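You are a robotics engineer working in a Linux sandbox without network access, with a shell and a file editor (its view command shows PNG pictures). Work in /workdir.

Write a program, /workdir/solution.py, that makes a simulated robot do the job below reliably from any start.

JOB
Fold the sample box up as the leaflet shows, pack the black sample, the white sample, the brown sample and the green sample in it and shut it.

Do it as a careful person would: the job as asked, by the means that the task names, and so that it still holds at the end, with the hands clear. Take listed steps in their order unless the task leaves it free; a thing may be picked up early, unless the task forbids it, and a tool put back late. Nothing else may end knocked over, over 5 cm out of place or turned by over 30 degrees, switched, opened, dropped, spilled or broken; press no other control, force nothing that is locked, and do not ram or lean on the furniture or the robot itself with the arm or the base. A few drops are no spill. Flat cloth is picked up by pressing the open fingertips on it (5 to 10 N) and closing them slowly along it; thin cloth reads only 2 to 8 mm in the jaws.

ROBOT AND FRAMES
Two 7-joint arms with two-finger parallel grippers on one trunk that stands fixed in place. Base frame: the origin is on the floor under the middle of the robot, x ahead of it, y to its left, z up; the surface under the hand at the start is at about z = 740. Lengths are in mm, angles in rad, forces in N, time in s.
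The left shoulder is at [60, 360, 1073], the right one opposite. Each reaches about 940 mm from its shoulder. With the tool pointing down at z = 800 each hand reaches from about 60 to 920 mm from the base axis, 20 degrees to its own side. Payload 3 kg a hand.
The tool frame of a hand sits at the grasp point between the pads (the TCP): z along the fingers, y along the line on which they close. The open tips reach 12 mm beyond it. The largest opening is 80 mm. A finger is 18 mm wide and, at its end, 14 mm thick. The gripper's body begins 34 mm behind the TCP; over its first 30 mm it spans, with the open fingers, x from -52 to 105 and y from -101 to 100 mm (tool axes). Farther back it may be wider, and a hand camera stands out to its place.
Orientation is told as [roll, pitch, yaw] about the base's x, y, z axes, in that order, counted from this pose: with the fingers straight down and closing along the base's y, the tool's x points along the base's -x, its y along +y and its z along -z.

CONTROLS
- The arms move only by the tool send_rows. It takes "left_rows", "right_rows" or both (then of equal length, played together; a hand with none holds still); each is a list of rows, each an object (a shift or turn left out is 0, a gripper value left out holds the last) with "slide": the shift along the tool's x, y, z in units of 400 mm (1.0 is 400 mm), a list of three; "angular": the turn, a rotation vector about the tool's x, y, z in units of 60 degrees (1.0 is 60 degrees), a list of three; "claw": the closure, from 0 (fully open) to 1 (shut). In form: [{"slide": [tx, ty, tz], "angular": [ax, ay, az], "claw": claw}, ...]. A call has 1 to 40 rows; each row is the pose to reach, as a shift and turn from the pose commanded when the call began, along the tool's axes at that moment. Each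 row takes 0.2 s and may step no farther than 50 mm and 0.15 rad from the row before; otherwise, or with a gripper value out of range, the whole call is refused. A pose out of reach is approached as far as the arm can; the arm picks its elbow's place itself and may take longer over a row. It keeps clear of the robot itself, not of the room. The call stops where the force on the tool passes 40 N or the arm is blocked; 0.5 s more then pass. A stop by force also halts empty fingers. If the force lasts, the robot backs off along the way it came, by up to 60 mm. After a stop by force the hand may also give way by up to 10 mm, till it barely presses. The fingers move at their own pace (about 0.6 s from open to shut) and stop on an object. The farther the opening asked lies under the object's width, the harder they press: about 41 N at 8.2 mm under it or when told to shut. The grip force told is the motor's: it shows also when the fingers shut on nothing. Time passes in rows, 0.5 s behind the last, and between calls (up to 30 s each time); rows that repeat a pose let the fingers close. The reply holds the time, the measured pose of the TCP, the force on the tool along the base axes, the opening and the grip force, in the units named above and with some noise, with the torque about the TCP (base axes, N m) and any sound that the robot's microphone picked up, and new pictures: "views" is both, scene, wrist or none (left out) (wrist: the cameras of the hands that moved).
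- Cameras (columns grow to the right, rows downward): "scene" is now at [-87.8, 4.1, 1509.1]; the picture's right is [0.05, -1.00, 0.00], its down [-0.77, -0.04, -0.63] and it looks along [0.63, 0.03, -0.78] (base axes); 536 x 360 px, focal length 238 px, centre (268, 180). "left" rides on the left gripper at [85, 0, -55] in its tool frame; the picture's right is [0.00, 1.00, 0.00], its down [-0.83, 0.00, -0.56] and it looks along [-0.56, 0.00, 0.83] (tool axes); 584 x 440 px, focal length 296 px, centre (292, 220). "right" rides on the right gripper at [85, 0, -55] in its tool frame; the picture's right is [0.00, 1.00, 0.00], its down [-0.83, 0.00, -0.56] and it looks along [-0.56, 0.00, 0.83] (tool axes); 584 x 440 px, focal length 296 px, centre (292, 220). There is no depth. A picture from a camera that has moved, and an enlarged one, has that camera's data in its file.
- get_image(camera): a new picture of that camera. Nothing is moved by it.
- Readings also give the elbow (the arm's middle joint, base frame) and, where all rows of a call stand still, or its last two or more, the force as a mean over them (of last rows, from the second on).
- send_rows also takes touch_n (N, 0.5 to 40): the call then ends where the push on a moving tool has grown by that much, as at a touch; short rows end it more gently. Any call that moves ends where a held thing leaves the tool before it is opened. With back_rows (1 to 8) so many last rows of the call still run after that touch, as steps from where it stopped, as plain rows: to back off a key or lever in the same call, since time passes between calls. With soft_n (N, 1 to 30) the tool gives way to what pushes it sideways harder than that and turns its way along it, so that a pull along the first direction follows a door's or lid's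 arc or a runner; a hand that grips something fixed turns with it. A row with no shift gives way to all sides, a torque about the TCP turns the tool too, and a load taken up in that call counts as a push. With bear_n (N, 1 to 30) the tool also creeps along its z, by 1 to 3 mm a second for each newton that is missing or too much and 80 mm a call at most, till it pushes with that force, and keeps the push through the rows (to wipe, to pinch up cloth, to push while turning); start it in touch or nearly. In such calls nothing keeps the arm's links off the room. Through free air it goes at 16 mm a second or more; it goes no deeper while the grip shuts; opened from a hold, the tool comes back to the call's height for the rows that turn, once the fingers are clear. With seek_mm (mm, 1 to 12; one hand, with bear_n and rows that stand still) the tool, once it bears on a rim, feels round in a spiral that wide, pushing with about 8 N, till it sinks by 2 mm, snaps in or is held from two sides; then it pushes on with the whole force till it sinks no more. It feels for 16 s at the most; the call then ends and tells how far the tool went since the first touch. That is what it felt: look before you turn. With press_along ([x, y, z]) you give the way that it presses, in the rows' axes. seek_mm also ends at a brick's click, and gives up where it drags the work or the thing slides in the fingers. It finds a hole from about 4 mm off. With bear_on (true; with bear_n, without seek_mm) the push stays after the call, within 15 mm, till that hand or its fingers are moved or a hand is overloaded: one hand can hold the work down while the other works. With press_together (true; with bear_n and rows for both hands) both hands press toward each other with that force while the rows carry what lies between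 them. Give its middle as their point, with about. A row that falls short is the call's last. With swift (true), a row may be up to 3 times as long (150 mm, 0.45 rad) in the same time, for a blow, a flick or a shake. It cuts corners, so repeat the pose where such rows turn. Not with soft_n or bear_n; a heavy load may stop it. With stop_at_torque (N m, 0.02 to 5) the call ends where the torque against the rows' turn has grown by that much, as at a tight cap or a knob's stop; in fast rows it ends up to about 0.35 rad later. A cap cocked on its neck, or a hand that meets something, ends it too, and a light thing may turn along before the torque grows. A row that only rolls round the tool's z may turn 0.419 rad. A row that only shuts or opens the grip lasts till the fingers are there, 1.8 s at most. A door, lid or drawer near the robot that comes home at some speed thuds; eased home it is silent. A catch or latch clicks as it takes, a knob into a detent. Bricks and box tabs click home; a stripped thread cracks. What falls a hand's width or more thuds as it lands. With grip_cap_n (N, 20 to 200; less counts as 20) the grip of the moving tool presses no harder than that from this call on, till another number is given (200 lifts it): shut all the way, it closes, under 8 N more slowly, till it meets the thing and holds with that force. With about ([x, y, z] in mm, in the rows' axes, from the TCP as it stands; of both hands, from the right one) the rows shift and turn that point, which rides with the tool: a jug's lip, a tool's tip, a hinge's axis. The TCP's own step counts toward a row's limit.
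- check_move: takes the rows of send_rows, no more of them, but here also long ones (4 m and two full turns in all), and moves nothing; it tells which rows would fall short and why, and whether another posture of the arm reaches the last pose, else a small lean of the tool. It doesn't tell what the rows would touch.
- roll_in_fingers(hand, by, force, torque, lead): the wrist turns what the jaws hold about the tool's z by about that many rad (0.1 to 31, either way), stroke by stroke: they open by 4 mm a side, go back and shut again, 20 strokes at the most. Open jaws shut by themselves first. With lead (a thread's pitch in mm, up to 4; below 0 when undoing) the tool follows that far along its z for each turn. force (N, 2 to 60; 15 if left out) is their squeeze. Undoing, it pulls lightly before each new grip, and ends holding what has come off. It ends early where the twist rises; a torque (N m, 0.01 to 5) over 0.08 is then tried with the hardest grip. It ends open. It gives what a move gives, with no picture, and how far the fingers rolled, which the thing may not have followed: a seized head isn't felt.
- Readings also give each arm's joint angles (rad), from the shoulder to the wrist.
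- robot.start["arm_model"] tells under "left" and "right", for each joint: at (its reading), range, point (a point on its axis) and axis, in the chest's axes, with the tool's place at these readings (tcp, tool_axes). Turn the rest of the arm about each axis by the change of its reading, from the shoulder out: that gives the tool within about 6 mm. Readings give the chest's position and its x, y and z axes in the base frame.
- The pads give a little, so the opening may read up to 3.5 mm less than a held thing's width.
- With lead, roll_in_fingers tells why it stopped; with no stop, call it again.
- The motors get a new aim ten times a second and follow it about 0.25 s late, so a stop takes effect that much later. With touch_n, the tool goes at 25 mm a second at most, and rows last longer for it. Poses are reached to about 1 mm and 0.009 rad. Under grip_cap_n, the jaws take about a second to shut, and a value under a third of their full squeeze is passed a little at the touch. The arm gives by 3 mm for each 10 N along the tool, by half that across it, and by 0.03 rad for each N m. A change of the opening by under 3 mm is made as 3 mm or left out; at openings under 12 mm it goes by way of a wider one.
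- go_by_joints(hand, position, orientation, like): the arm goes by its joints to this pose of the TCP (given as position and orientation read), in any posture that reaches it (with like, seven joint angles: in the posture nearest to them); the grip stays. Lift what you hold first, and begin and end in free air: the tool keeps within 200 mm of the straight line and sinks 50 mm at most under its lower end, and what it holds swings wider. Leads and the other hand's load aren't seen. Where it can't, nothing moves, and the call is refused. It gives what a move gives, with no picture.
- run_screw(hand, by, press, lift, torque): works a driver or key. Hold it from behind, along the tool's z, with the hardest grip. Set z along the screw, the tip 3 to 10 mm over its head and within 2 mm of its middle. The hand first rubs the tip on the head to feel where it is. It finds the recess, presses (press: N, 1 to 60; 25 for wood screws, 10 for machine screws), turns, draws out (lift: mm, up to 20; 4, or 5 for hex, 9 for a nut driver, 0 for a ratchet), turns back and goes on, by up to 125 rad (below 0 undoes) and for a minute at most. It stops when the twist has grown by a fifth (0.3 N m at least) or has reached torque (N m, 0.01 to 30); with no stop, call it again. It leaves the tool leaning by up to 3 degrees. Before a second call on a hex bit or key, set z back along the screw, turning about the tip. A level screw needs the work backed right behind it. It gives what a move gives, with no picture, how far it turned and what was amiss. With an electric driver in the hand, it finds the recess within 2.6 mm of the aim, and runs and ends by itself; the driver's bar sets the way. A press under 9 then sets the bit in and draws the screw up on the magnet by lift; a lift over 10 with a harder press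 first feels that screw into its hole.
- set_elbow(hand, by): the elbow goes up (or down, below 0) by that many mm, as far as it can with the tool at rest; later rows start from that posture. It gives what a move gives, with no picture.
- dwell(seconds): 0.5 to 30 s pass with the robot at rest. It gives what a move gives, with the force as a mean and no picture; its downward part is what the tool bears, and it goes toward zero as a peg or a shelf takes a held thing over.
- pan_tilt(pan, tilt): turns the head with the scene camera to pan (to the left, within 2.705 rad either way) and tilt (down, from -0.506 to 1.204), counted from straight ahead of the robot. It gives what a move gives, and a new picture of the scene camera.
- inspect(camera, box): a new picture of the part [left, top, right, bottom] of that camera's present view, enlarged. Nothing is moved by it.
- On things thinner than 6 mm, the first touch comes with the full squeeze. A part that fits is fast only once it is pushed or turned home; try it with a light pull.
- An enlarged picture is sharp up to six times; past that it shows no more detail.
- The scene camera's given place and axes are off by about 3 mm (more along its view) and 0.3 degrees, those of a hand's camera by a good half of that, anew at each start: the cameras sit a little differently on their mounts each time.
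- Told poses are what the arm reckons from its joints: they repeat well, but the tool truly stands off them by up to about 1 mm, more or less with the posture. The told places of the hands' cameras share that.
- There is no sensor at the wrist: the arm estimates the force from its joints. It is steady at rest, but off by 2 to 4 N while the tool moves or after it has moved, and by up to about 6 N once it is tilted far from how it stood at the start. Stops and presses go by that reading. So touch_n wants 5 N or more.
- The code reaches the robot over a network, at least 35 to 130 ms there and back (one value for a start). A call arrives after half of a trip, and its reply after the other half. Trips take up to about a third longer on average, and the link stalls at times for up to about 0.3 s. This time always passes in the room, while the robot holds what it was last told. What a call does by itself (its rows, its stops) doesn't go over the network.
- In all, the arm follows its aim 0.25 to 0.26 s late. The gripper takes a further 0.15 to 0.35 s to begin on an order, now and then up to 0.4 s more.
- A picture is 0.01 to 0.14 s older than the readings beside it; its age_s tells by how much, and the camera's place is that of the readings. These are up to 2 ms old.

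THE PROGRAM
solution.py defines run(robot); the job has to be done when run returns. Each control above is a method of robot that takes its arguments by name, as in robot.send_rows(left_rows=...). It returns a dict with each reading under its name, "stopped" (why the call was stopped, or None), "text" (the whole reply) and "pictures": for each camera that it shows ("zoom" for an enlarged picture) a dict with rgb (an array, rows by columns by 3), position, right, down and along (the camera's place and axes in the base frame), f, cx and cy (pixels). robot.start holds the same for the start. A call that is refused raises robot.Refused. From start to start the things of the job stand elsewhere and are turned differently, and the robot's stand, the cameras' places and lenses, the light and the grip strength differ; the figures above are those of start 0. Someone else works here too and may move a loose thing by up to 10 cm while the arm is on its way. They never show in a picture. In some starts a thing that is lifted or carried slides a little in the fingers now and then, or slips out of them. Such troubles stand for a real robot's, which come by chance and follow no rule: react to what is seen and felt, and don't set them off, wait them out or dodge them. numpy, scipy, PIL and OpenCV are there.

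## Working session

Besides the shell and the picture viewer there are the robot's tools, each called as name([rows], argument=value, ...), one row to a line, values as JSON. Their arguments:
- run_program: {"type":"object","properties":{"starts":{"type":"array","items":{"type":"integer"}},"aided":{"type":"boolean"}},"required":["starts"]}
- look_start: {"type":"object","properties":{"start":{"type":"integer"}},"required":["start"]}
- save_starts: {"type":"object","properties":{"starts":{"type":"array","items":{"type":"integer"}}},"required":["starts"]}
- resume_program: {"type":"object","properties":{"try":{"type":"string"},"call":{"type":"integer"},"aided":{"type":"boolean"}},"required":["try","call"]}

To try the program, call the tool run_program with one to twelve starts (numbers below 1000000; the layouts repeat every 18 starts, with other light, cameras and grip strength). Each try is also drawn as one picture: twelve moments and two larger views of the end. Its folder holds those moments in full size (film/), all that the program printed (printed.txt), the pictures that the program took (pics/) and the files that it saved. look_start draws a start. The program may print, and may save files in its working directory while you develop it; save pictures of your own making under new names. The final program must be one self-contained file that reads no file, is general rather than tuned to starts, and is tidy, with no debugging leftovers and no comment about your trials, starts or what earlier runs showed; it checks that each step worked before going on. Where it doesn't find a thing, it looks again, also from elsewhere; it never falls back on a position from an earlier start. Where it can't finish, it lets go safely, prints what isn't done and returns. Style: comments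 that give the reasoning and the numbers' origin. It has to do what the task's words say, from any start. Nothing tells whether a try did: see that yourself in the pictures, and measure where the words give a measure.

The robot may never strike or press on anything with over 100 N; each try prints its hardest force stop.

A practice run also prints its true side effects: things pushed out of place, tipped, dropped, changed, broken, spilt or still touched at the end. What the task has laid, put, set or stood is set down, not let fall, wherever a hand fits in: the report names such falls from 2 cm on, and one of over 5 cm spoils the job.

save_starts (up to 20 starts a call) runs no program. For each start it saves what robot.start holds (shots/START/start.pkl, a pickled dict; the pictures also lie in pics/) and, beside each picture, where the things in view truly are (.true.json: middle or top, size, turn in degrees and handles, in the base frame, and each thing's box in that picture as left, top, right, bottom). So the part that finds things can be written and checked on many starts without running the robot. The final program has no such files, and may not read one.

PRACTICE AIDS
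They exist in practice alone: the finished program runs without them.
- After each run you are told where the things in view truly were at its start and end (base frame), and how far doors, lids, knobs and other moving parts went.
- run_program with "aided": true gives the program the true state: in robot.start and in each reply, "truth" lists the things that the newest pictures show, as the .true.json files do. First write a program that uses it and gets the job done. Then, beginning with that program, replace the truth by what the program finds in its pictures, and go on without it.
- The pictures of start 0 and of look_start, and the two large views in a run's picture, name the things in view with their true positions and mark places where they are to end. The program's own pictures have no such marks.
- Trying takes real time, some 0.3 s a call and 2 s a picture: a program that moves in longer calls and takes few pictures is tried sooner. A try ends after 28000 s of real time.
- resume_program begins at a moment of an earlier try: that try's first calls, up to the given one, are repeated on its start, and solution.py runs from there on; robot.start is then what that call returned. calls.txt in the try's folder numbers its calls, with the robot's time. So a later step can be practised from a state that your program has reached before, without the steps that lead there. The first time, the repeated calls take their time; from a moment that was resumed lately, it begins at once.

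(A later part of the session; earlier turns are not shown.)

View /workdir/pics/a.png

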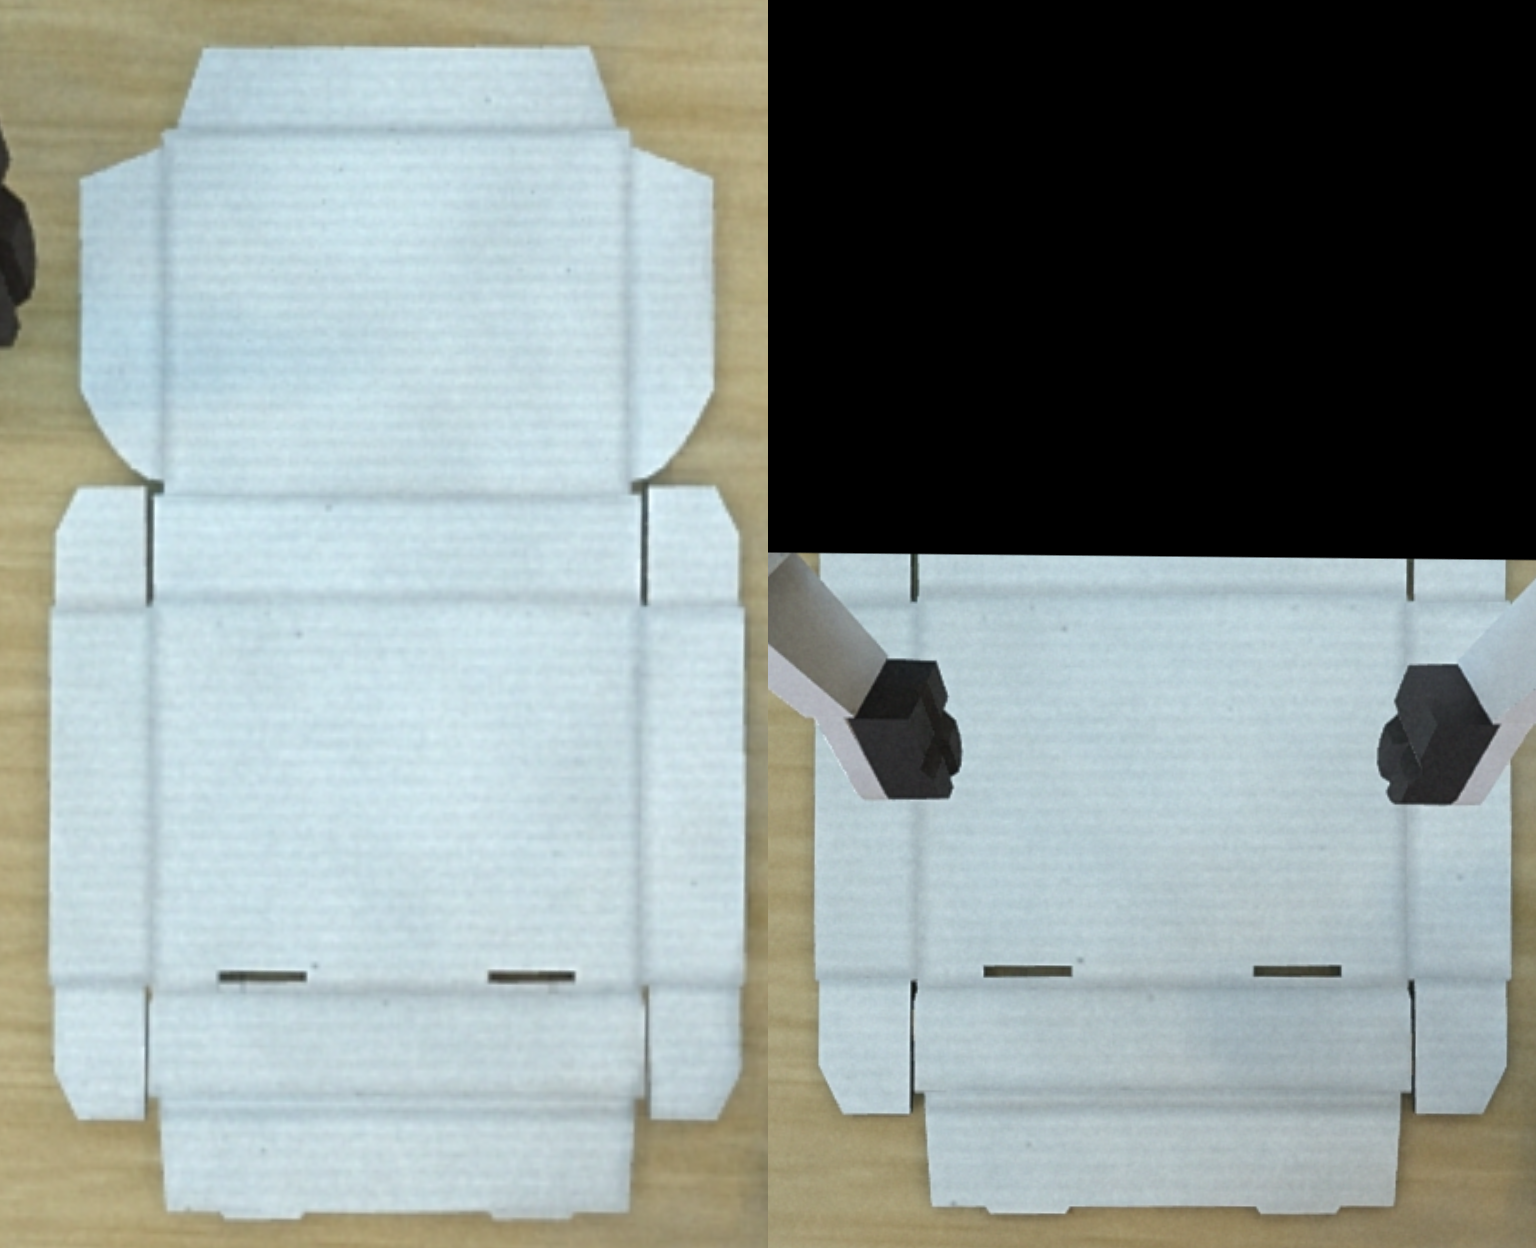

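```bash
cd /workdir/dev && wc -l *.py && cat lib.py
```

```text
   46 arm.py
   25 e1.py
   20 e10.py
   10 e11.py
   18 e12.py
   29 e13.py
   23 e14.py
   28 e15.py
   16 e16.py
    8 e17.py
   20 e18.py
   24 e19.py
   11 e2.py
   12 e20.py
   15 e3.py
   24 e4.py
    6 e5.py
   11 e6.py
    4 e7.py
    9 e8.py
    3 e9.py
   10 lg.py
  115 lib.py
   50 mock.py
   21 mont.py
   18 post.py
   19 rect.py
   47 s2.py
  166 steps.py
   93 steps_old.py
    4 tail.py
   14 top.py
  919 total
import numpy as np, cv2, json, math
from scipy.spatial.transform import Rotation as Rot, Slerp
np.set_printoptions(precision=1,suppress=True,linewidth=150)
R0=np.diag([-1.,1,-1])
rad=math.radians
def Rz(d): return Rot.from_euler('z',d,degrees=True).as_matrix()
def Rx(d): return Rot.from_euler('x',d,degrees=True).as_matrix()
def Ry(d): return Rot.from_euler('y',d,degrees=True).as_matrix()
def V(*a): return np.array(a,float)
class Stop(Exception): pass
class Bot:
    def __init__(s,robot):
        s.r=robot; s.last=robot.start; s.cmd={}; s.gap={}
        for h in('left','right'):
            s.sync(h); s.gap[h]=s.last[h+'_gripper_width']
        s.truth=robot.start.get('truth')
    def meas(s,h):
        return np.array(s.last[h+'_position'],float), Rot.from_euler('xyz',s.last[h+'_orientation']).as_matrix()@R0
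    def sync(s,h): s.cmd[h]=s.meas(h)
    def F(s,h): return np.array(s.last[h+'_ft_force'])
    def rows(s,h,poses):
        p0,Q0=s.cmd[h]; out=[]
        for p,R,g in poses:
            d={'slide':(Q0.T@(p-p0)/400).tolist(),'angular':(Rot.from_matrix(Q0.T@R).as_rotvec()/(np.pi/3)).tolist()}
            if g is not None: d['claw']=float(np.clip(1-g/80,0,1))
            out.append(d)
        return out
    def go(s,left=None,right=None,v=40,w=0.13,hold=0,**kw):
        """waypoints (p,R[,gap]); both lists have equal length when both given"""
        W={h:x for h,x in(('left',left),('right',right)) if x is not None}
        for h in W:
            if isinstance(W[h],tuple): W[h]=[W[h]]
        n=max(len(x) for x in W.values())
        P={h:[] for h in W}; cur={h:s.cmd[h] for h in W}
        for i in range(n):
            tg={h:W[h][min(i,len(W[h])-1)] for h in W}
            k=1
            for h in W:
                k=max(k,math.ceil(np.linalg.norm(tg[h][0]-cur[h][0])/v-1e-6),math.ceil(Rot.from_matrix(cur[h][1].T@tg[h][1]).magnitude()/w-1e-6))
            for h in W:
                rv=Rot.from_matrix(cur[h][1].T@tg[h][1]).as_rotvec()
                g=tg[h][2] if len(tg[h])>2 else None
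                for j in range(1,k+1):
                    P[h].append((cur[h][0]+(tg[h][0]-cur[h][0])*j/k,cur[h][1]@Rot.from_rotvec(rv*j/k).as_matrix(),g))
                cur[h]=tg[h][:2]
        for h in W: P[h]+=[P[h][-1]]*hold
        N=len(next(iter(P.values())))
        a=0; again=0
        while a<N:
            args={h+'_rows':s.rows(h,P[h][a:a+40]) for h in W}
            s.last=s.r.send_rows(**args,**kw)
            s.log(); why=s.last['stopped']
            if why and 'left the tool' in why and again<8:
                import re
                again+=1; a+=int(re.search(r'row (\d+)',why).group(1))-1; a=min(a,N-1)
                for h in('left','right'): s.sync(h)
                print('   (left the tool)'); continue
            if why or 'bear_n' in kw or 'soft_n' in kw:
                if why: print('STOPPED',why)
                for h in (('left','right') if why else W): s.sync(h)
                if why:
                    if 'touch_n' in kw: return s.last
                    raise Stop()
            else:
                for h in W: s.cmd[h]=P[h][a:a+40][-1][:2]
            a+=40
        return s.last
    def log(s):
        if type(s.r).__name__!='Mock':
            with open('log.txt','a') as f: f.write(json.dumps({k:(v.tolist() if hasattr(v,'tolist') else v) for k,v in s.last.items() if k not in('pictures','truth')})+'\n')
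        for l in s.last['text'].split('\n'):
            if 'sound' in l or 'hear' in l or 'short' in l or 'click' in l: print('   >>',s.last['t'],l[:200])
    def look(s,cam,box=None):
        r=s.r.inspect(camera=cam,box=[float(x) for x in box]) if box is not None else s.r.get_image(camera=cam)
        s.truth=r.get('truth')
        return r['pictures']['zoom' if box is not None else cam]
    def zoom(s,cam,pts,pic=None):
        pic=pic or s.r.start['pictures'].get('scene') or s.look('scene')
        q=proj(pic,np.array(pts)); H,Wd=pic['rgb'].shape[:2]
        return s.look(cam,[max(0,q[:,0].min()),max(0,q[:,1].min()),min(Wd,q[:,0].max()),min(H,q[:,1].max())])
    def things(s):
        t=s.truth
        if isinstance(t,dict): t=t.get('things',t)
        return t
    def angles(s):
        return {t['name'][11:]:t['now'] for t in s.things() if 'now' in t}
    def box(s):
        t=[t for t in s.things() if t['name']=='sample box'][0]
        return t
def proj(pic,P):
    d=np.asarray(P,float)-np.array(pic['position'])
    z=d@np.array(pic['along'])
    return np.stack([pic['cx']+pic['f']*(d@np.array(pic['right']))/z,pic['cy']+pic['f']*(d@np.array(pic['down']))/z],-1)
class Frame:
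    def __init__(s,x,y,yaw,z=740.): s.o=V(x,y,z); s.yaw=yaw; s.R=Rz(yaw)
    def p(s,*a): return s.o+s.R@np.array(a if len(a)==3 else a[0],float)
    def inv(s,P): return (np.asarray(P)-s.o)@s.R
def tool(z,x):
    z=np.array(z,float); z/=np.linalg.norm(z); x=np.array(x,float); x=x-z*(x@z); x/=np.linalg.norm(x)
    return np.stack([x,np.cross(z,x),z],1)
def box_frame(b):
    t=b.box(); return Frame(t['centre'][0],t['centre'][1],t['yaw'])
def rep(b,B,tag,pts=None,cam='scene'):
    if cam=='scene':
        pts=pts or [B.p(u,v,z) for u in(-150,150) for v in(-180,200) for z in(0,60)]
        b.zoom('scene',pts)
    else: b.look(cam)
    t=b.box()
    print('##',tag,'box',B.inv(t['centre']),t['yaw'],t['tilt'],{k:v for k,v in b.angles().items()})
    st(b,B)
def st(b,B,tag=''):
    print('  ',tag,' | '.join('%s %s F%s g%.1f'%(h[0],B.inv(b.meas(h)[0]),b.F(h)@B.R,b.last[h+'_gripper_width']) for h in('left','right')))
def ang(b,B,cam,names,tag=''):
    b.look(cam); A=b.angles(); t=b.box()
    print(tag,{n:A.get(n) for n in names},'box',B.inv(t['centre']),t['yaw'],t['tilt'],end=''); st(b,B)
```

```bash
cd /workdir/dev && cat steps.py
```

```text
HAND={1:'right',-1:'left'}
def tag(b,t):
    if type(b.r).__name__=='Mock': b.r.tag=t
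def down(B,x): return B.R@tool((0,0,-1),x)
def mv(b,h,way,**kw): return b.go(**{h:way},**kw)
def release(b,h):
    if b.__dict__.setdefault('bearing',{}).pop(h,None):
        p,R=b.cmd[h]; mv(b,h,[(p+V(0,0,22),R)],v=6); b.sync(h)
def travel(b,B,h,p,R,g=None,z=90,low=72):
    release(b,h)
    q=B.inv(b.cmd[h][0]); Q=b.cmd[h][1]
    way=[(B.p(q[0],q[1],z),Q)] if q[2]<z-5 else []
    mv(b,h,way+[(B.p(p[0],p[1],max(z,p[2])),R,g),(B.p(p[0],p[1],max(p[2],low)),R)],v=35,w=0.145)
    if p[2]<low:
        mv(b,h,[(B.p(*p),R)],v=5,touch_n=12)
        if b.last['stopped']: raise Stop()
def bear(b,h,n=28):
    mv(b,h,[b.cmd[h]],hold=6,bear_n=n,bear_on=True); b.__dict__.setdefault('bearing',{})[h]=n
def press(b,B,s,u,v,n=28,x=None):
    h=HAND[s]; R=down(B,x or (s,0,0))
    travel(b,B,h,(u,v,20),R,0,low=35)
    mv(b,h,[(B.p(u,v,z),R) for z in(18,17,16,15,14,13)],v=3)
    bear(b,h,n)
class Edge:
    def __init__(s,B,hinge,out,x,gap=0):
        s.B=B; s.H=V(*hinge,0); s.o=V(*out,0); s.R=down(B,x); s.gap=gap; s.t=14+gap/2
    def __call__(s,d,z): return (s.B.p(s.H+s.o*(d+s.t)+V(0,0,z+12)),s.R)
    def inv(s,P):
        q=s.B.inv(P)-s.H; return V(q@s.o-s.t,q[2]-12)
def seat(b,B,h,at,L,n=8.5):
    pos=lambda: at.inv(b.meas(h)[0])
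    travel(b,B,h,B.inv(at(L-20,8)[0]),at.R,at.gap,low=35)
    mv(b,h,[at(L-20,z) for z in(6,5,4,3,2,1)],v=4)
    z0=pos()[1]-3; at.H=at.H+V(0,0,z0)
    z=1.2
    mv(b,h,[at(L-20,7),at(L+9,7),at(L+9,3),at(L+7,z)],v=12)
    for d in(L+4.5,L+2):
        z+=0.7*(0.9-pos()[1]); mv(b,h,[at(d,z)])
    z+=0.7*(0.9-pos()[1])
    f0=b.F(h); d=L-2.5
    for i in range(4):
        mv(b,h,[at(d,z)],v=3,hold=1)
        N=(b.F(h)-f0)@(B.R@at.o)
        if N>n-1.5: break
        d-=min(2.5,(n-N)/3)
    print('   seat',round(d,1),pos(),round(N,1))
    return d,z,pos()[0]
def fold(b,B,s,hinge,out,L,peak,x,secs=4,names=(),z0=None):
    h=HAND[s]; at=Edge(B,hinge,out,x)
    if z0 is None:
        d,z,e=seat(b,B,h,at,L)
        arc=lambda a,r:at(r*np.cos(rad(a)),z-0.7+r*np.sin(rad(a)))
        mv(b,h,[arc(a,d) for a in range(6,43,6)],v=5)
        mv(b,h,[arc(a,r) for a,r in((32,d+1),(22,e+0.5),(14,e+3))]+[at(e+6,8),at(e+6,3)],v=8)
        at.H=at.H+at.o*(e-L+0.5)
    else:
        at.H[2]=z0; travel(b,B,h,B.inv(at(L+7,3)[0]),at.R,0,low=35)
    if names: ang(b,B,h,names,'rest')
    way=[at((L-np.interp(a,(16,50),(2.5,0)))*np.cos(rad(a)),max(3,L*np.sin(rad(a))-7)) for a in range(16,73,7)]
    def face(a,r=L-9):
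        t=rad(a); return at(r*np.cos(t)+1.5*np.sin(t),1.5+r*np.sin(t)-1.5*np.cos(t))
    way+=[face(a) for a in np.linspace(90,peak,7)]
    mv(b,h,way,v=5)
    if names: ang(b,B,h,names,'peak')
    if secs: b.r.dwell(seconds=secs)
    mv(b,h,[face(a) for a in np.linspace(peak,60,6)]+[at(L,L-9)],v=12)
def ear(b,B,s,e,peak=156,dbg=False,secs=8):
    h=HAND[s]; R=down(B,(s,0,0)); nm=HAND[s]+(' back ear' if e>0 else ' front ear')
    def at(f):
        t=rad(f); d=V(-np.sin(t),np.cos(t)); n=V(np.cos(t),np.sin(t))
        r=np.interp(f,(70,110),(42,28)); k=np.interp(f,(70,110),(9,-9))
        c=V(102.5,78)+d*r+n*1.5+V(k,14)
        return (B.p(s*c[0],e*c[1],38),R)
    travel(b,B,h,(s*124,e*134,38),R,0,z=70)
    if dbg:
        for f in(0,12,24,36,48,60,75,90,105,120,peak):
            mv(b,h,[at(f)],v=5,touch_n=10)
            ang(b,B,h,[HAND[s]+' side',nm],f)
            if b.last['stopped']: raise Stop()
    else:
        mv(b,h,[at(f) for f in np.linspace(0,peak,12)],v=15,touch_n=12)
        if b.last['stopped']: raise Stop()
    b.r.dwell(seconds=secs)
    mv(b,h,[at(f) for f in np.linspace(peak,60,5)],v=15)
def show(b,B,t):
    b.zoom('scene',[B.p(u,v,z) for u in(-150,150) for v in(-180,200) for z in(0,60)])
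    x=b.box(); print('##',t,B.inv(x['centre']),x['yaw'],x['tilt'],b.angles())
def part1(b,B):
    tag(b,'R'); press(b,B,-1,-70,20); fold(b,B,1,(101.3,-15),(1,0),42,147,(0,-1,0),25,['right side'])
    tag(b,'L'); press(b,B,1,70,20); fold(b,B,-1,(-101.3,-15),(-1,0),42,147,(0,-1,0),25,['left side'])
    tag(b,'Le'); ear(b,B,-1,1); ear(b,B,-1,-1)
    tag(b,'Re'); press(b,B,-1,-70,10); ear(b,B,1,1); ear(b,B,1,-1)
    travel(b,B,'right',(200,-130,100),down(B,(1,0,0)))
    travel(b,B,'left',(-200,0,100),down(B,(-1,0,0)))
    show(b,B,'ears')
POSTURE={15:[-1.32, 0.26, 1.54, 2.46, -0.4, 0.71, -0.52],25:[-1.32, 0.43, 1.54, 2.44, -0.62, 0.79, -0.37],35:[-1.32, 0.6, 1.55, 2.42, -0.81, 0.89, -0.24],45:[-1.32, 0.77, 1.57, 2.4, -0.96, 1.02, -0.14]}
def home(b,sw=25):
    for s,h in HAND.items():
        b.last=b.r.go_by_joints(hand=h,position=[520,-s*250,930],orientation=[0,0,s*rad(60)],like=POSTURE[sw]); b.sync(h)
def e2(a): return V(np.cos(rad(a)),np.sin(rad(a)))
def upright(b,B,s,ut=108.5):
    h=HAND[s]; R=down(B,(s,0,0))
    travel(b,B,h,(s*135,-30,45),R,0,z=72,low=45)
    mv(b,h,[(B.p(s*120,-30,45),R),(B.p(s*ut,-30,45),R),(B.p(s*ut,-30,45),R),(B.p(s*122,-30,45),R)],v=5)
def chain(A,BC,r):
    Bh=min(0.83*BC,BC-(BC-90)*(BC>90)*1.0 if BC>108 else 0.83*BC)
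    Bh=min(0.83*BC,90)
    return V(0,1.5)+43*e2(A)+7*e2(A+Bh)+r*e2(A+BC)+1.5*e2(A+BC-90)
def roll(b,B,u=18,dbg=True,phase=0,z0=0.7,dx=-1.3):
    h='right'; G=32
    N=['front wall','wall top','inner wall','left side','right side','left front ear','right front ear']
    def A(t):
        if dbg:
            b.look('right'); a=b.angles(); x=b.box(); print(t,[a.get(n) for n in N],B.inv(x['centre']),x['yaw'],b.F(h)@B.R)
    def pose(P,off,tau,g):
        zt=V(-np.sin(rad(tau)),-np.cos(rad(tau))); yf=V(np.cos(rad(tau)),-np.sin(rad(tau)))
        c=V(*P)-12*zt+off*yf
        return (B.p(u,-81.5-dx-c[0],c[1]+z0),B.R@tool((0,-zt[0],zt[1]),(1,0,0)),g)
    outer=lambda P,tau=0,g=G:pose(P,14+g/2,tau,g)
    inner=lambda P,tau=0,g=G:pose(P,g/2,tau,g)
    front=lambda P,tau=0,g=G:pose(P,-g/2,tau,g)
    def push(w,t,v=5,**k):
        mv(b,h,w,v=v,touch_n=16,**k); A(t)
        if 'left the tool' in (b.last['stopped'] or ''): mv(b,h,w[-1:],v=v,touch_n=16,**k); A(t); st(b,B)
        if b.last['stopped']: raise Stop()
    if phase<1:
        E=Edge(B,(u,-81.5),(0,-1),(1,0,0),G)
        d,z,e=seat(b,B,h,E,90.8,7); z0=E.H[2]; dx=e-90.8; print(z0,dx)
        arc=lambda a,r:outer((r*np.cos(rad(a)),z-0.7+r*np.sin(rad(a))))
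        push([arc(a,d-dx) for a in range(3,37,3)],'A36')
        mv(b,h,[arc(a,87.6) for a in(28,20,14)]+[outer((98,15)),outer((98,8))],v=8); A('rest')
    if phase<2:
        tip=lambda a,bc:outer(chain(a,bc,41)-V(1.5,5))
        push([outer((93,8)),tip(8,5),tip(13,14),tip(17,25),tip(18,36)],'18,36')
        push([tip(18,48),tip(18,60),tip(18,72)],'18,72')
        push([outer(chain(a,72,36),t) for a,t in((26,8),(34,16),(42,24),(50,32))],'50,72')
        push([outer(chain(a,72,35),35) for a in(58,66,73)],'73,72')
    if phase<3:
        push([front((x,z),35) for x,z in((8,40),(5,39),(2.5,38))],'88,72')
        push([front((2.5,32),35)],'88,85')
        push([front((2.5,26),35)],'88,100')
        push([front((2.2,20),30,28)],'88,120',hold=2)
    else: b.cmd[h]=front((2.2,20),30,28)[:2]
    push([front((2.2,19),20,31)],'88,130',hold=1)
    push([front((2.2,19.5),10,34),front((2.2,21.5),0,37)],'tip',hold=1)
    for g,z in((33,16.8),(29,13.5),(25,12.2)):
        push([front((2.2,z),0,g)],g,hold=2); print(b.last['right_gripper_width'],b.last['right_finger_force'])
    release(b,'left')
    for g,t in((21,5),(17,9),(13,12),(9,12),(5,6),(5,0),(5,-6)):
        mv(b,h,[front((2,12.5),t,g)],v=6,hold=2,grip_cap_n=25,touch_n=25); A(g); print(b.last['right_gripper_width'],b.last['right_finger_force'])
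    mv(b,h,[front((14,12.5),0,34)],hold=2); A('open'); mv(b,h,[front((14,60),0,60)],v=10); A('out')
def refit(b,cam='scene'):
    b.look(cam); return box_frame(b)
def pack(b,B,c,yaw,u,v,slide=0):
    h='right'; S=Frame(c[0],c[1],yaw); R=down(S,(1,0,0))
    travel(b,S,h,(0,0,26.5),R,62,z=100,low=50)
    mv(b,h,[(S.p(0,0,26.5),R,0)],hold=2)
    R=down(B,(1,0,0)); travel(b,B,h,(u,v+slide,23),R,z=100,low=45)
    mv(b,h,[(B.p(u,v,21),R),(B.p(u,v,15.5),R)],v=3,touch_n=6)
    p,R=b.cmd[h]; mv(b,h,[(p,R,49)],hold=2); mv(b,h,[(p+V(0,0,70),R)],v=20)
def lidpt(be,la,a,n):
    return V(81.5,1.5)+42.5*e2(be)+a*e2(be+la)+n*e2(be+la+90)
def wingtip(B,s,be,la,u,a=118,d=19,tau=None):
    th=be+la; tau=np.interp(th,(0,90),(8,25)) if tau is None else tau
    R=Rz(s*12)@tool((-s*np.sin(rad(tau)),0,-np.cos(rad(tau))),(s,0,0))
    return (B.p(V(s*u,*lidpt(be,la,a,d))-R@V(-9,-s*14,12)),B.R@R,0)
```

```bash
cd /workdir/dev && for f in e5.py e10.py e16.py e18.py e19.py; do echo "#### $f"; cat $f; done; cat mk.sh mont.py
```

```text
#### e5.py
def run(robot):
    b=Bot(robot); B=box_frame(b)
    home(b,35)
    part1(b,B); B=box_frame(b)
    press(b,B,-1,-55,40,x=(-np.sin(rad(35)),np.cos(rad(35)),0)); tag(b,'roll')
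    roll(b,B)
#### e10.py
def run(robot):
    b=Bot(robot); B=Frame(429,19,-92); h='right'; u=18; dx=-1.4; z0=0.6
    N=['front wall','wall top','inner wall','left side','right side','left front ear','right front ear']
    def A(t):
        b.look('right'); a=b.angles(); x=b.box(); print(t,[a.get(n) for n in N],B.inv(x['centre']),x['yaw'],b.F(h)@B.R,b.F('left')@B.R,b.last['right_gripper_width'],b.last['right_finger_force'])
    def pose(P,off,tau,g):
        zt=V(-np.sin(rad(tau)),-np.cos(rad(tau))); yf=V(np.cos(rad(tau)),-np.sin(rad(tau)))
        c=V(*P)-12*zt+off*yf
        return (B.p(u,-81.5-dx-c[0],c[1]+z0),B.R@tool((0,-zt[0],zt[1]),(1,0,0)),g)
    front=lambda P,tau=0,g=0:pose(P,-g/2,tau,g)
    p,R=b.cmd['left']; mv(b,'left',[(B.p(-55,40,15.6),R)],v=4); st(b,B)
    for i in range(3):
        for t in(4,8,4,0):
            g=max(b.last['right_gripper_width']-2,10)
            mv(b,h,[front((2,12),t,g)[:2]+(0,)],w=0.04,hold=0); A(t)
        if b.last['right_gripper_width']<12: break
    g=b.last['right_gripper_width']
    for t in(-4,-8):
        mv(b,h,[front((2,12),t,g)[:2]+(0,)],w=0.04,hold=0); A(t)
    mv(b,h,[front((2,12),0,g)[:2]+(30,)],hold=3); A('open')
#### e16.py
def run(robot):
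    b=Bot(robot); B=Frame(431,17,-92)
    p,R=b.cmd['right']; mv(b,'right',[(p+V(0,0,50),R)],v=10)
    travel(b,B,'right',(200,-60,110),down(B,(1,0,0)),0,z=90)
    tag(b,'Re'); press(b,B,-1,-70,-20); ear(b,B,1,1)
    tag(b,'Le'); press(b,B,1,70,-20); ear(b,B,-1,1)
    travel(b,B,'right',(200,100,110),down(B,(1,0,0)),0,z=90); B=refit(b)
    tag(b,'fl'); press(b,B,-1,-60,170); fold(b,B,1,(50,277.3),(0,1),35.2,167,(1,0,0),25); ang(b,B,'right',['lid flap']); B=refit(b)
    tag(b,'Rw'); press(b,B,-1,-74,240); fold(b,B,1,(97.3,185),(1,0),35.2,104,(0,-1,0),4); ang(b,B,'right',['right lid wing']); B=refit(b)
    tag(b,'Lw'); press(b,B,1,72,240); fold(b,B,-1,(-97.3,185),(-1,0),35.2,104,(0,-1,0),4); ang(b,B,'left',['left lid wing'])
    travel(b,B,'left',(-200,0,110),down(B,(-1,0,0)),0,z=90)
    travel(b,B,'right',(220,100,110),down(B,(1,0,0)),0,z=90); B=refit(b)
    for c,y,uv in zip([(435,-222),(512,-236),(589,-250),(665,-265)],(-98,-105,-103,-96),[(-40,-19),(40,-19),(-40,42,4),(40,42,4)]):
        pack(b,B,c,y,*uv)
    travel(b,B,'right',(220,0,110),down(B,(1,0,0)),0,z=90)
    show(b,B,'end')
#### e18.py
def run(robot):
    b=Bot(robot); B=Frame(434,20,-93)
    if type(robot).__name__=='Mock': home(b,35)
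    PIC=b.look('scene')
    N=['back wall','lid','lid flap','left lid wing','right lid wing','left back ear','right back ear']
    def A(t):
        b.zoom('scene',[B.p(u,v,z) for u in(-150,150) for v in(-120,300) for z in(0,150)],PIC)
        a=b.angles(); x=b.box(); print(t,[a.get(n) for n in N],B.inv(x['centre']),x['yaw'],x['tilt'],b.F('left')@B.R,b.F('right')@B.R)
    tag(b,'fl'); press(b,B,-1,-60,170); fold(b,B,1,(50,277.3),(0,1),35.2,167,(1,0,0),25,['lid flap'],z0=1.3); ang(b,B,'right',['lid flap']); B=refit(b)
    for s,h in HAND.items():
        p,R,g=wingtip(B,s,0,0,126); travel(b,B,h,B.inv(p),R,0,low=40)
    tag(b,'carry')
    def both(L,**k): b.go(left=[wingtip(B,-1,*x) for x in L],right=[wingtip(B,1,*x) for x in L],**k)
    both([(0,0,94)],v=4); A('in')
    both([(t,t/5,94) for t in np.linspace(4,40,10)],v=10); A(40)
    both([(t,t/5,94) for t in np.linspace(45,85,9)],v=10); A(85)
    both([(87,t,94) for t in np.linspace(20,48,6)],v=10); A(48)
    both([(87,t,94) for t in np.linspace(53,70,4)],v=8,touch_n=10); A(70)
    if b.last['stopped']: return
    both([(87,t,94) for t in np.linspace(74,82,3)],v=8,touch_n=10); A(82)
#### e19.py
def run(robot):
    b=Bot(robot); B=Frame(433,20,-93)
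    PIC=b.look('scene')
    N=['back wall','lid','lid flap','left lid wing','right lid wing','left back ear','right back ear']
    def A(t):
        b.zoom('scene',[B.p(u,v,z) for u in(-150,150) for v in(-120,120) for z in(0,100)],PIC)
        a=b.angles(); x=b.box(); print(t,[a.get(n) for n in N],B.inv(x['centre']),x['yaw'],x['tilt'],b.F('left')@B.R,b.F('right')@B.R)
    def both(L,**k): b.go(left=[wingtip(B,-1,*x) for x in L],right=[wingtip(B,1,*x) for x in L],**k)
    both([(87,78,96),(87,76,110),(87,60,125)],v=6); A('free')
    b.r.dwell(seconds=5); A('5 s')
    def tip(be,la,back=0,up=0,u=-55):
        P=lidpt(be,la,135,-1.5)
        return (B.p(u,P[0]+14+back,P[1]+12+up),down(B,(-1,0,0)),0)
    mv(b,'left',[(B.p(-140,0,170),b.cmd['left'][1]),tip(90,50)]); mv(b,'left',[tip(90,60),tip(90,72)],v=5); A('top')
    Rr=B.R@tool((0,np.sin(rad(25)),-np.cos(rad(25))),(1,0,0))
    def fp(v,z): return (B.p(65,v,z)-12*Rr[:,2]-14*(B.R@V(0,np.cos(rad(25)),np.sin(rad(25)))),Rr,0)
    mv(b,'right',[(B.p(150,-110,100),Rr,0),fp(-100,64)]); mv(b,'right',[fp(-69,64)],v=5,touch_n=8); A('push')
    mv(b,'left',[tip(90,81)],v=5,touch_n=10); A('in')
    mv(b,'right',[fp(-100,80),(B.p(220,-90,120),Rr)])
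    mv(b,'left',[tip(90,90,-1),tip(90,92,-1)],v=5,touch_n=12); A('shut')
    b.r.dwell(seconds=10)
    p,R=b.cmd['left']; mv(b,'left',[(p+V(0,0,70),R)],v=10); A('up')
    mv(b,'left',[(B.p(-200,-30,160),R)]); A('away')
    b.r.dwell(seconds=20); A('20 s')
#!/bin/bash
cd /workdir/dev; cat "$@" tail.py > ../solution.py; python3 -m py_compile ../solution.py
import sys,cv2,numpy as np,glob,os
# usage: mont.py rundir cols scale idx...
d=sys.argv[1]; cols=int(sys.argv[2]); sc=float(sys.argv[3])
if not os.path.isdir(d): d=sorted(glob.glob('/workdir/runs/%s*'%d))[-1] if d!='last' else sorted(glob.glob('/workdir/runs/*'))[-1]
fs=sorted(f for f in glob.glob(d+'/pics/*.png') if not os.path.basename(f).startswith('000'))
if len(sys.argv)>4:
    sel=[]
    for a in sys.argv[4:]:
        if ':' in a:
            i,j=a.split(':'); sel+=fs[int(i or 0):int(j) if j else None]
        else: sel.append(fs[int(a)])
    fs=sel
I=[]
for f in fs:
    im=cv2.imread(f); c=np.zeros((440,584,3),np.uint8); c[:im.shape[0],:im.shape[1]]=im[:440,:584]
    cv2.putText(c,os.path.basename(f)[:-4],(5,18),0,0.6,(0,255,255),2); I.append(c)
if all(cv2.imread(f).shape[0]==360 for f in fs): I=[c[:360,:536] for c in I]
while len(I)%cols: I.append(np.zeros_like(I[0]))
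g=np.vstack([np.hstack(I[i:i+cols]) for i in range(0,len(I),cols)])
cv2.imwrite('/workdir/pics/a.png',cv2.resize(g,None,fx=sc,fy=sc,interpolation=cv2.INTER_AREA if sc<1 else cv2.INTER_CUBIC))
print(d,len(fs))
```

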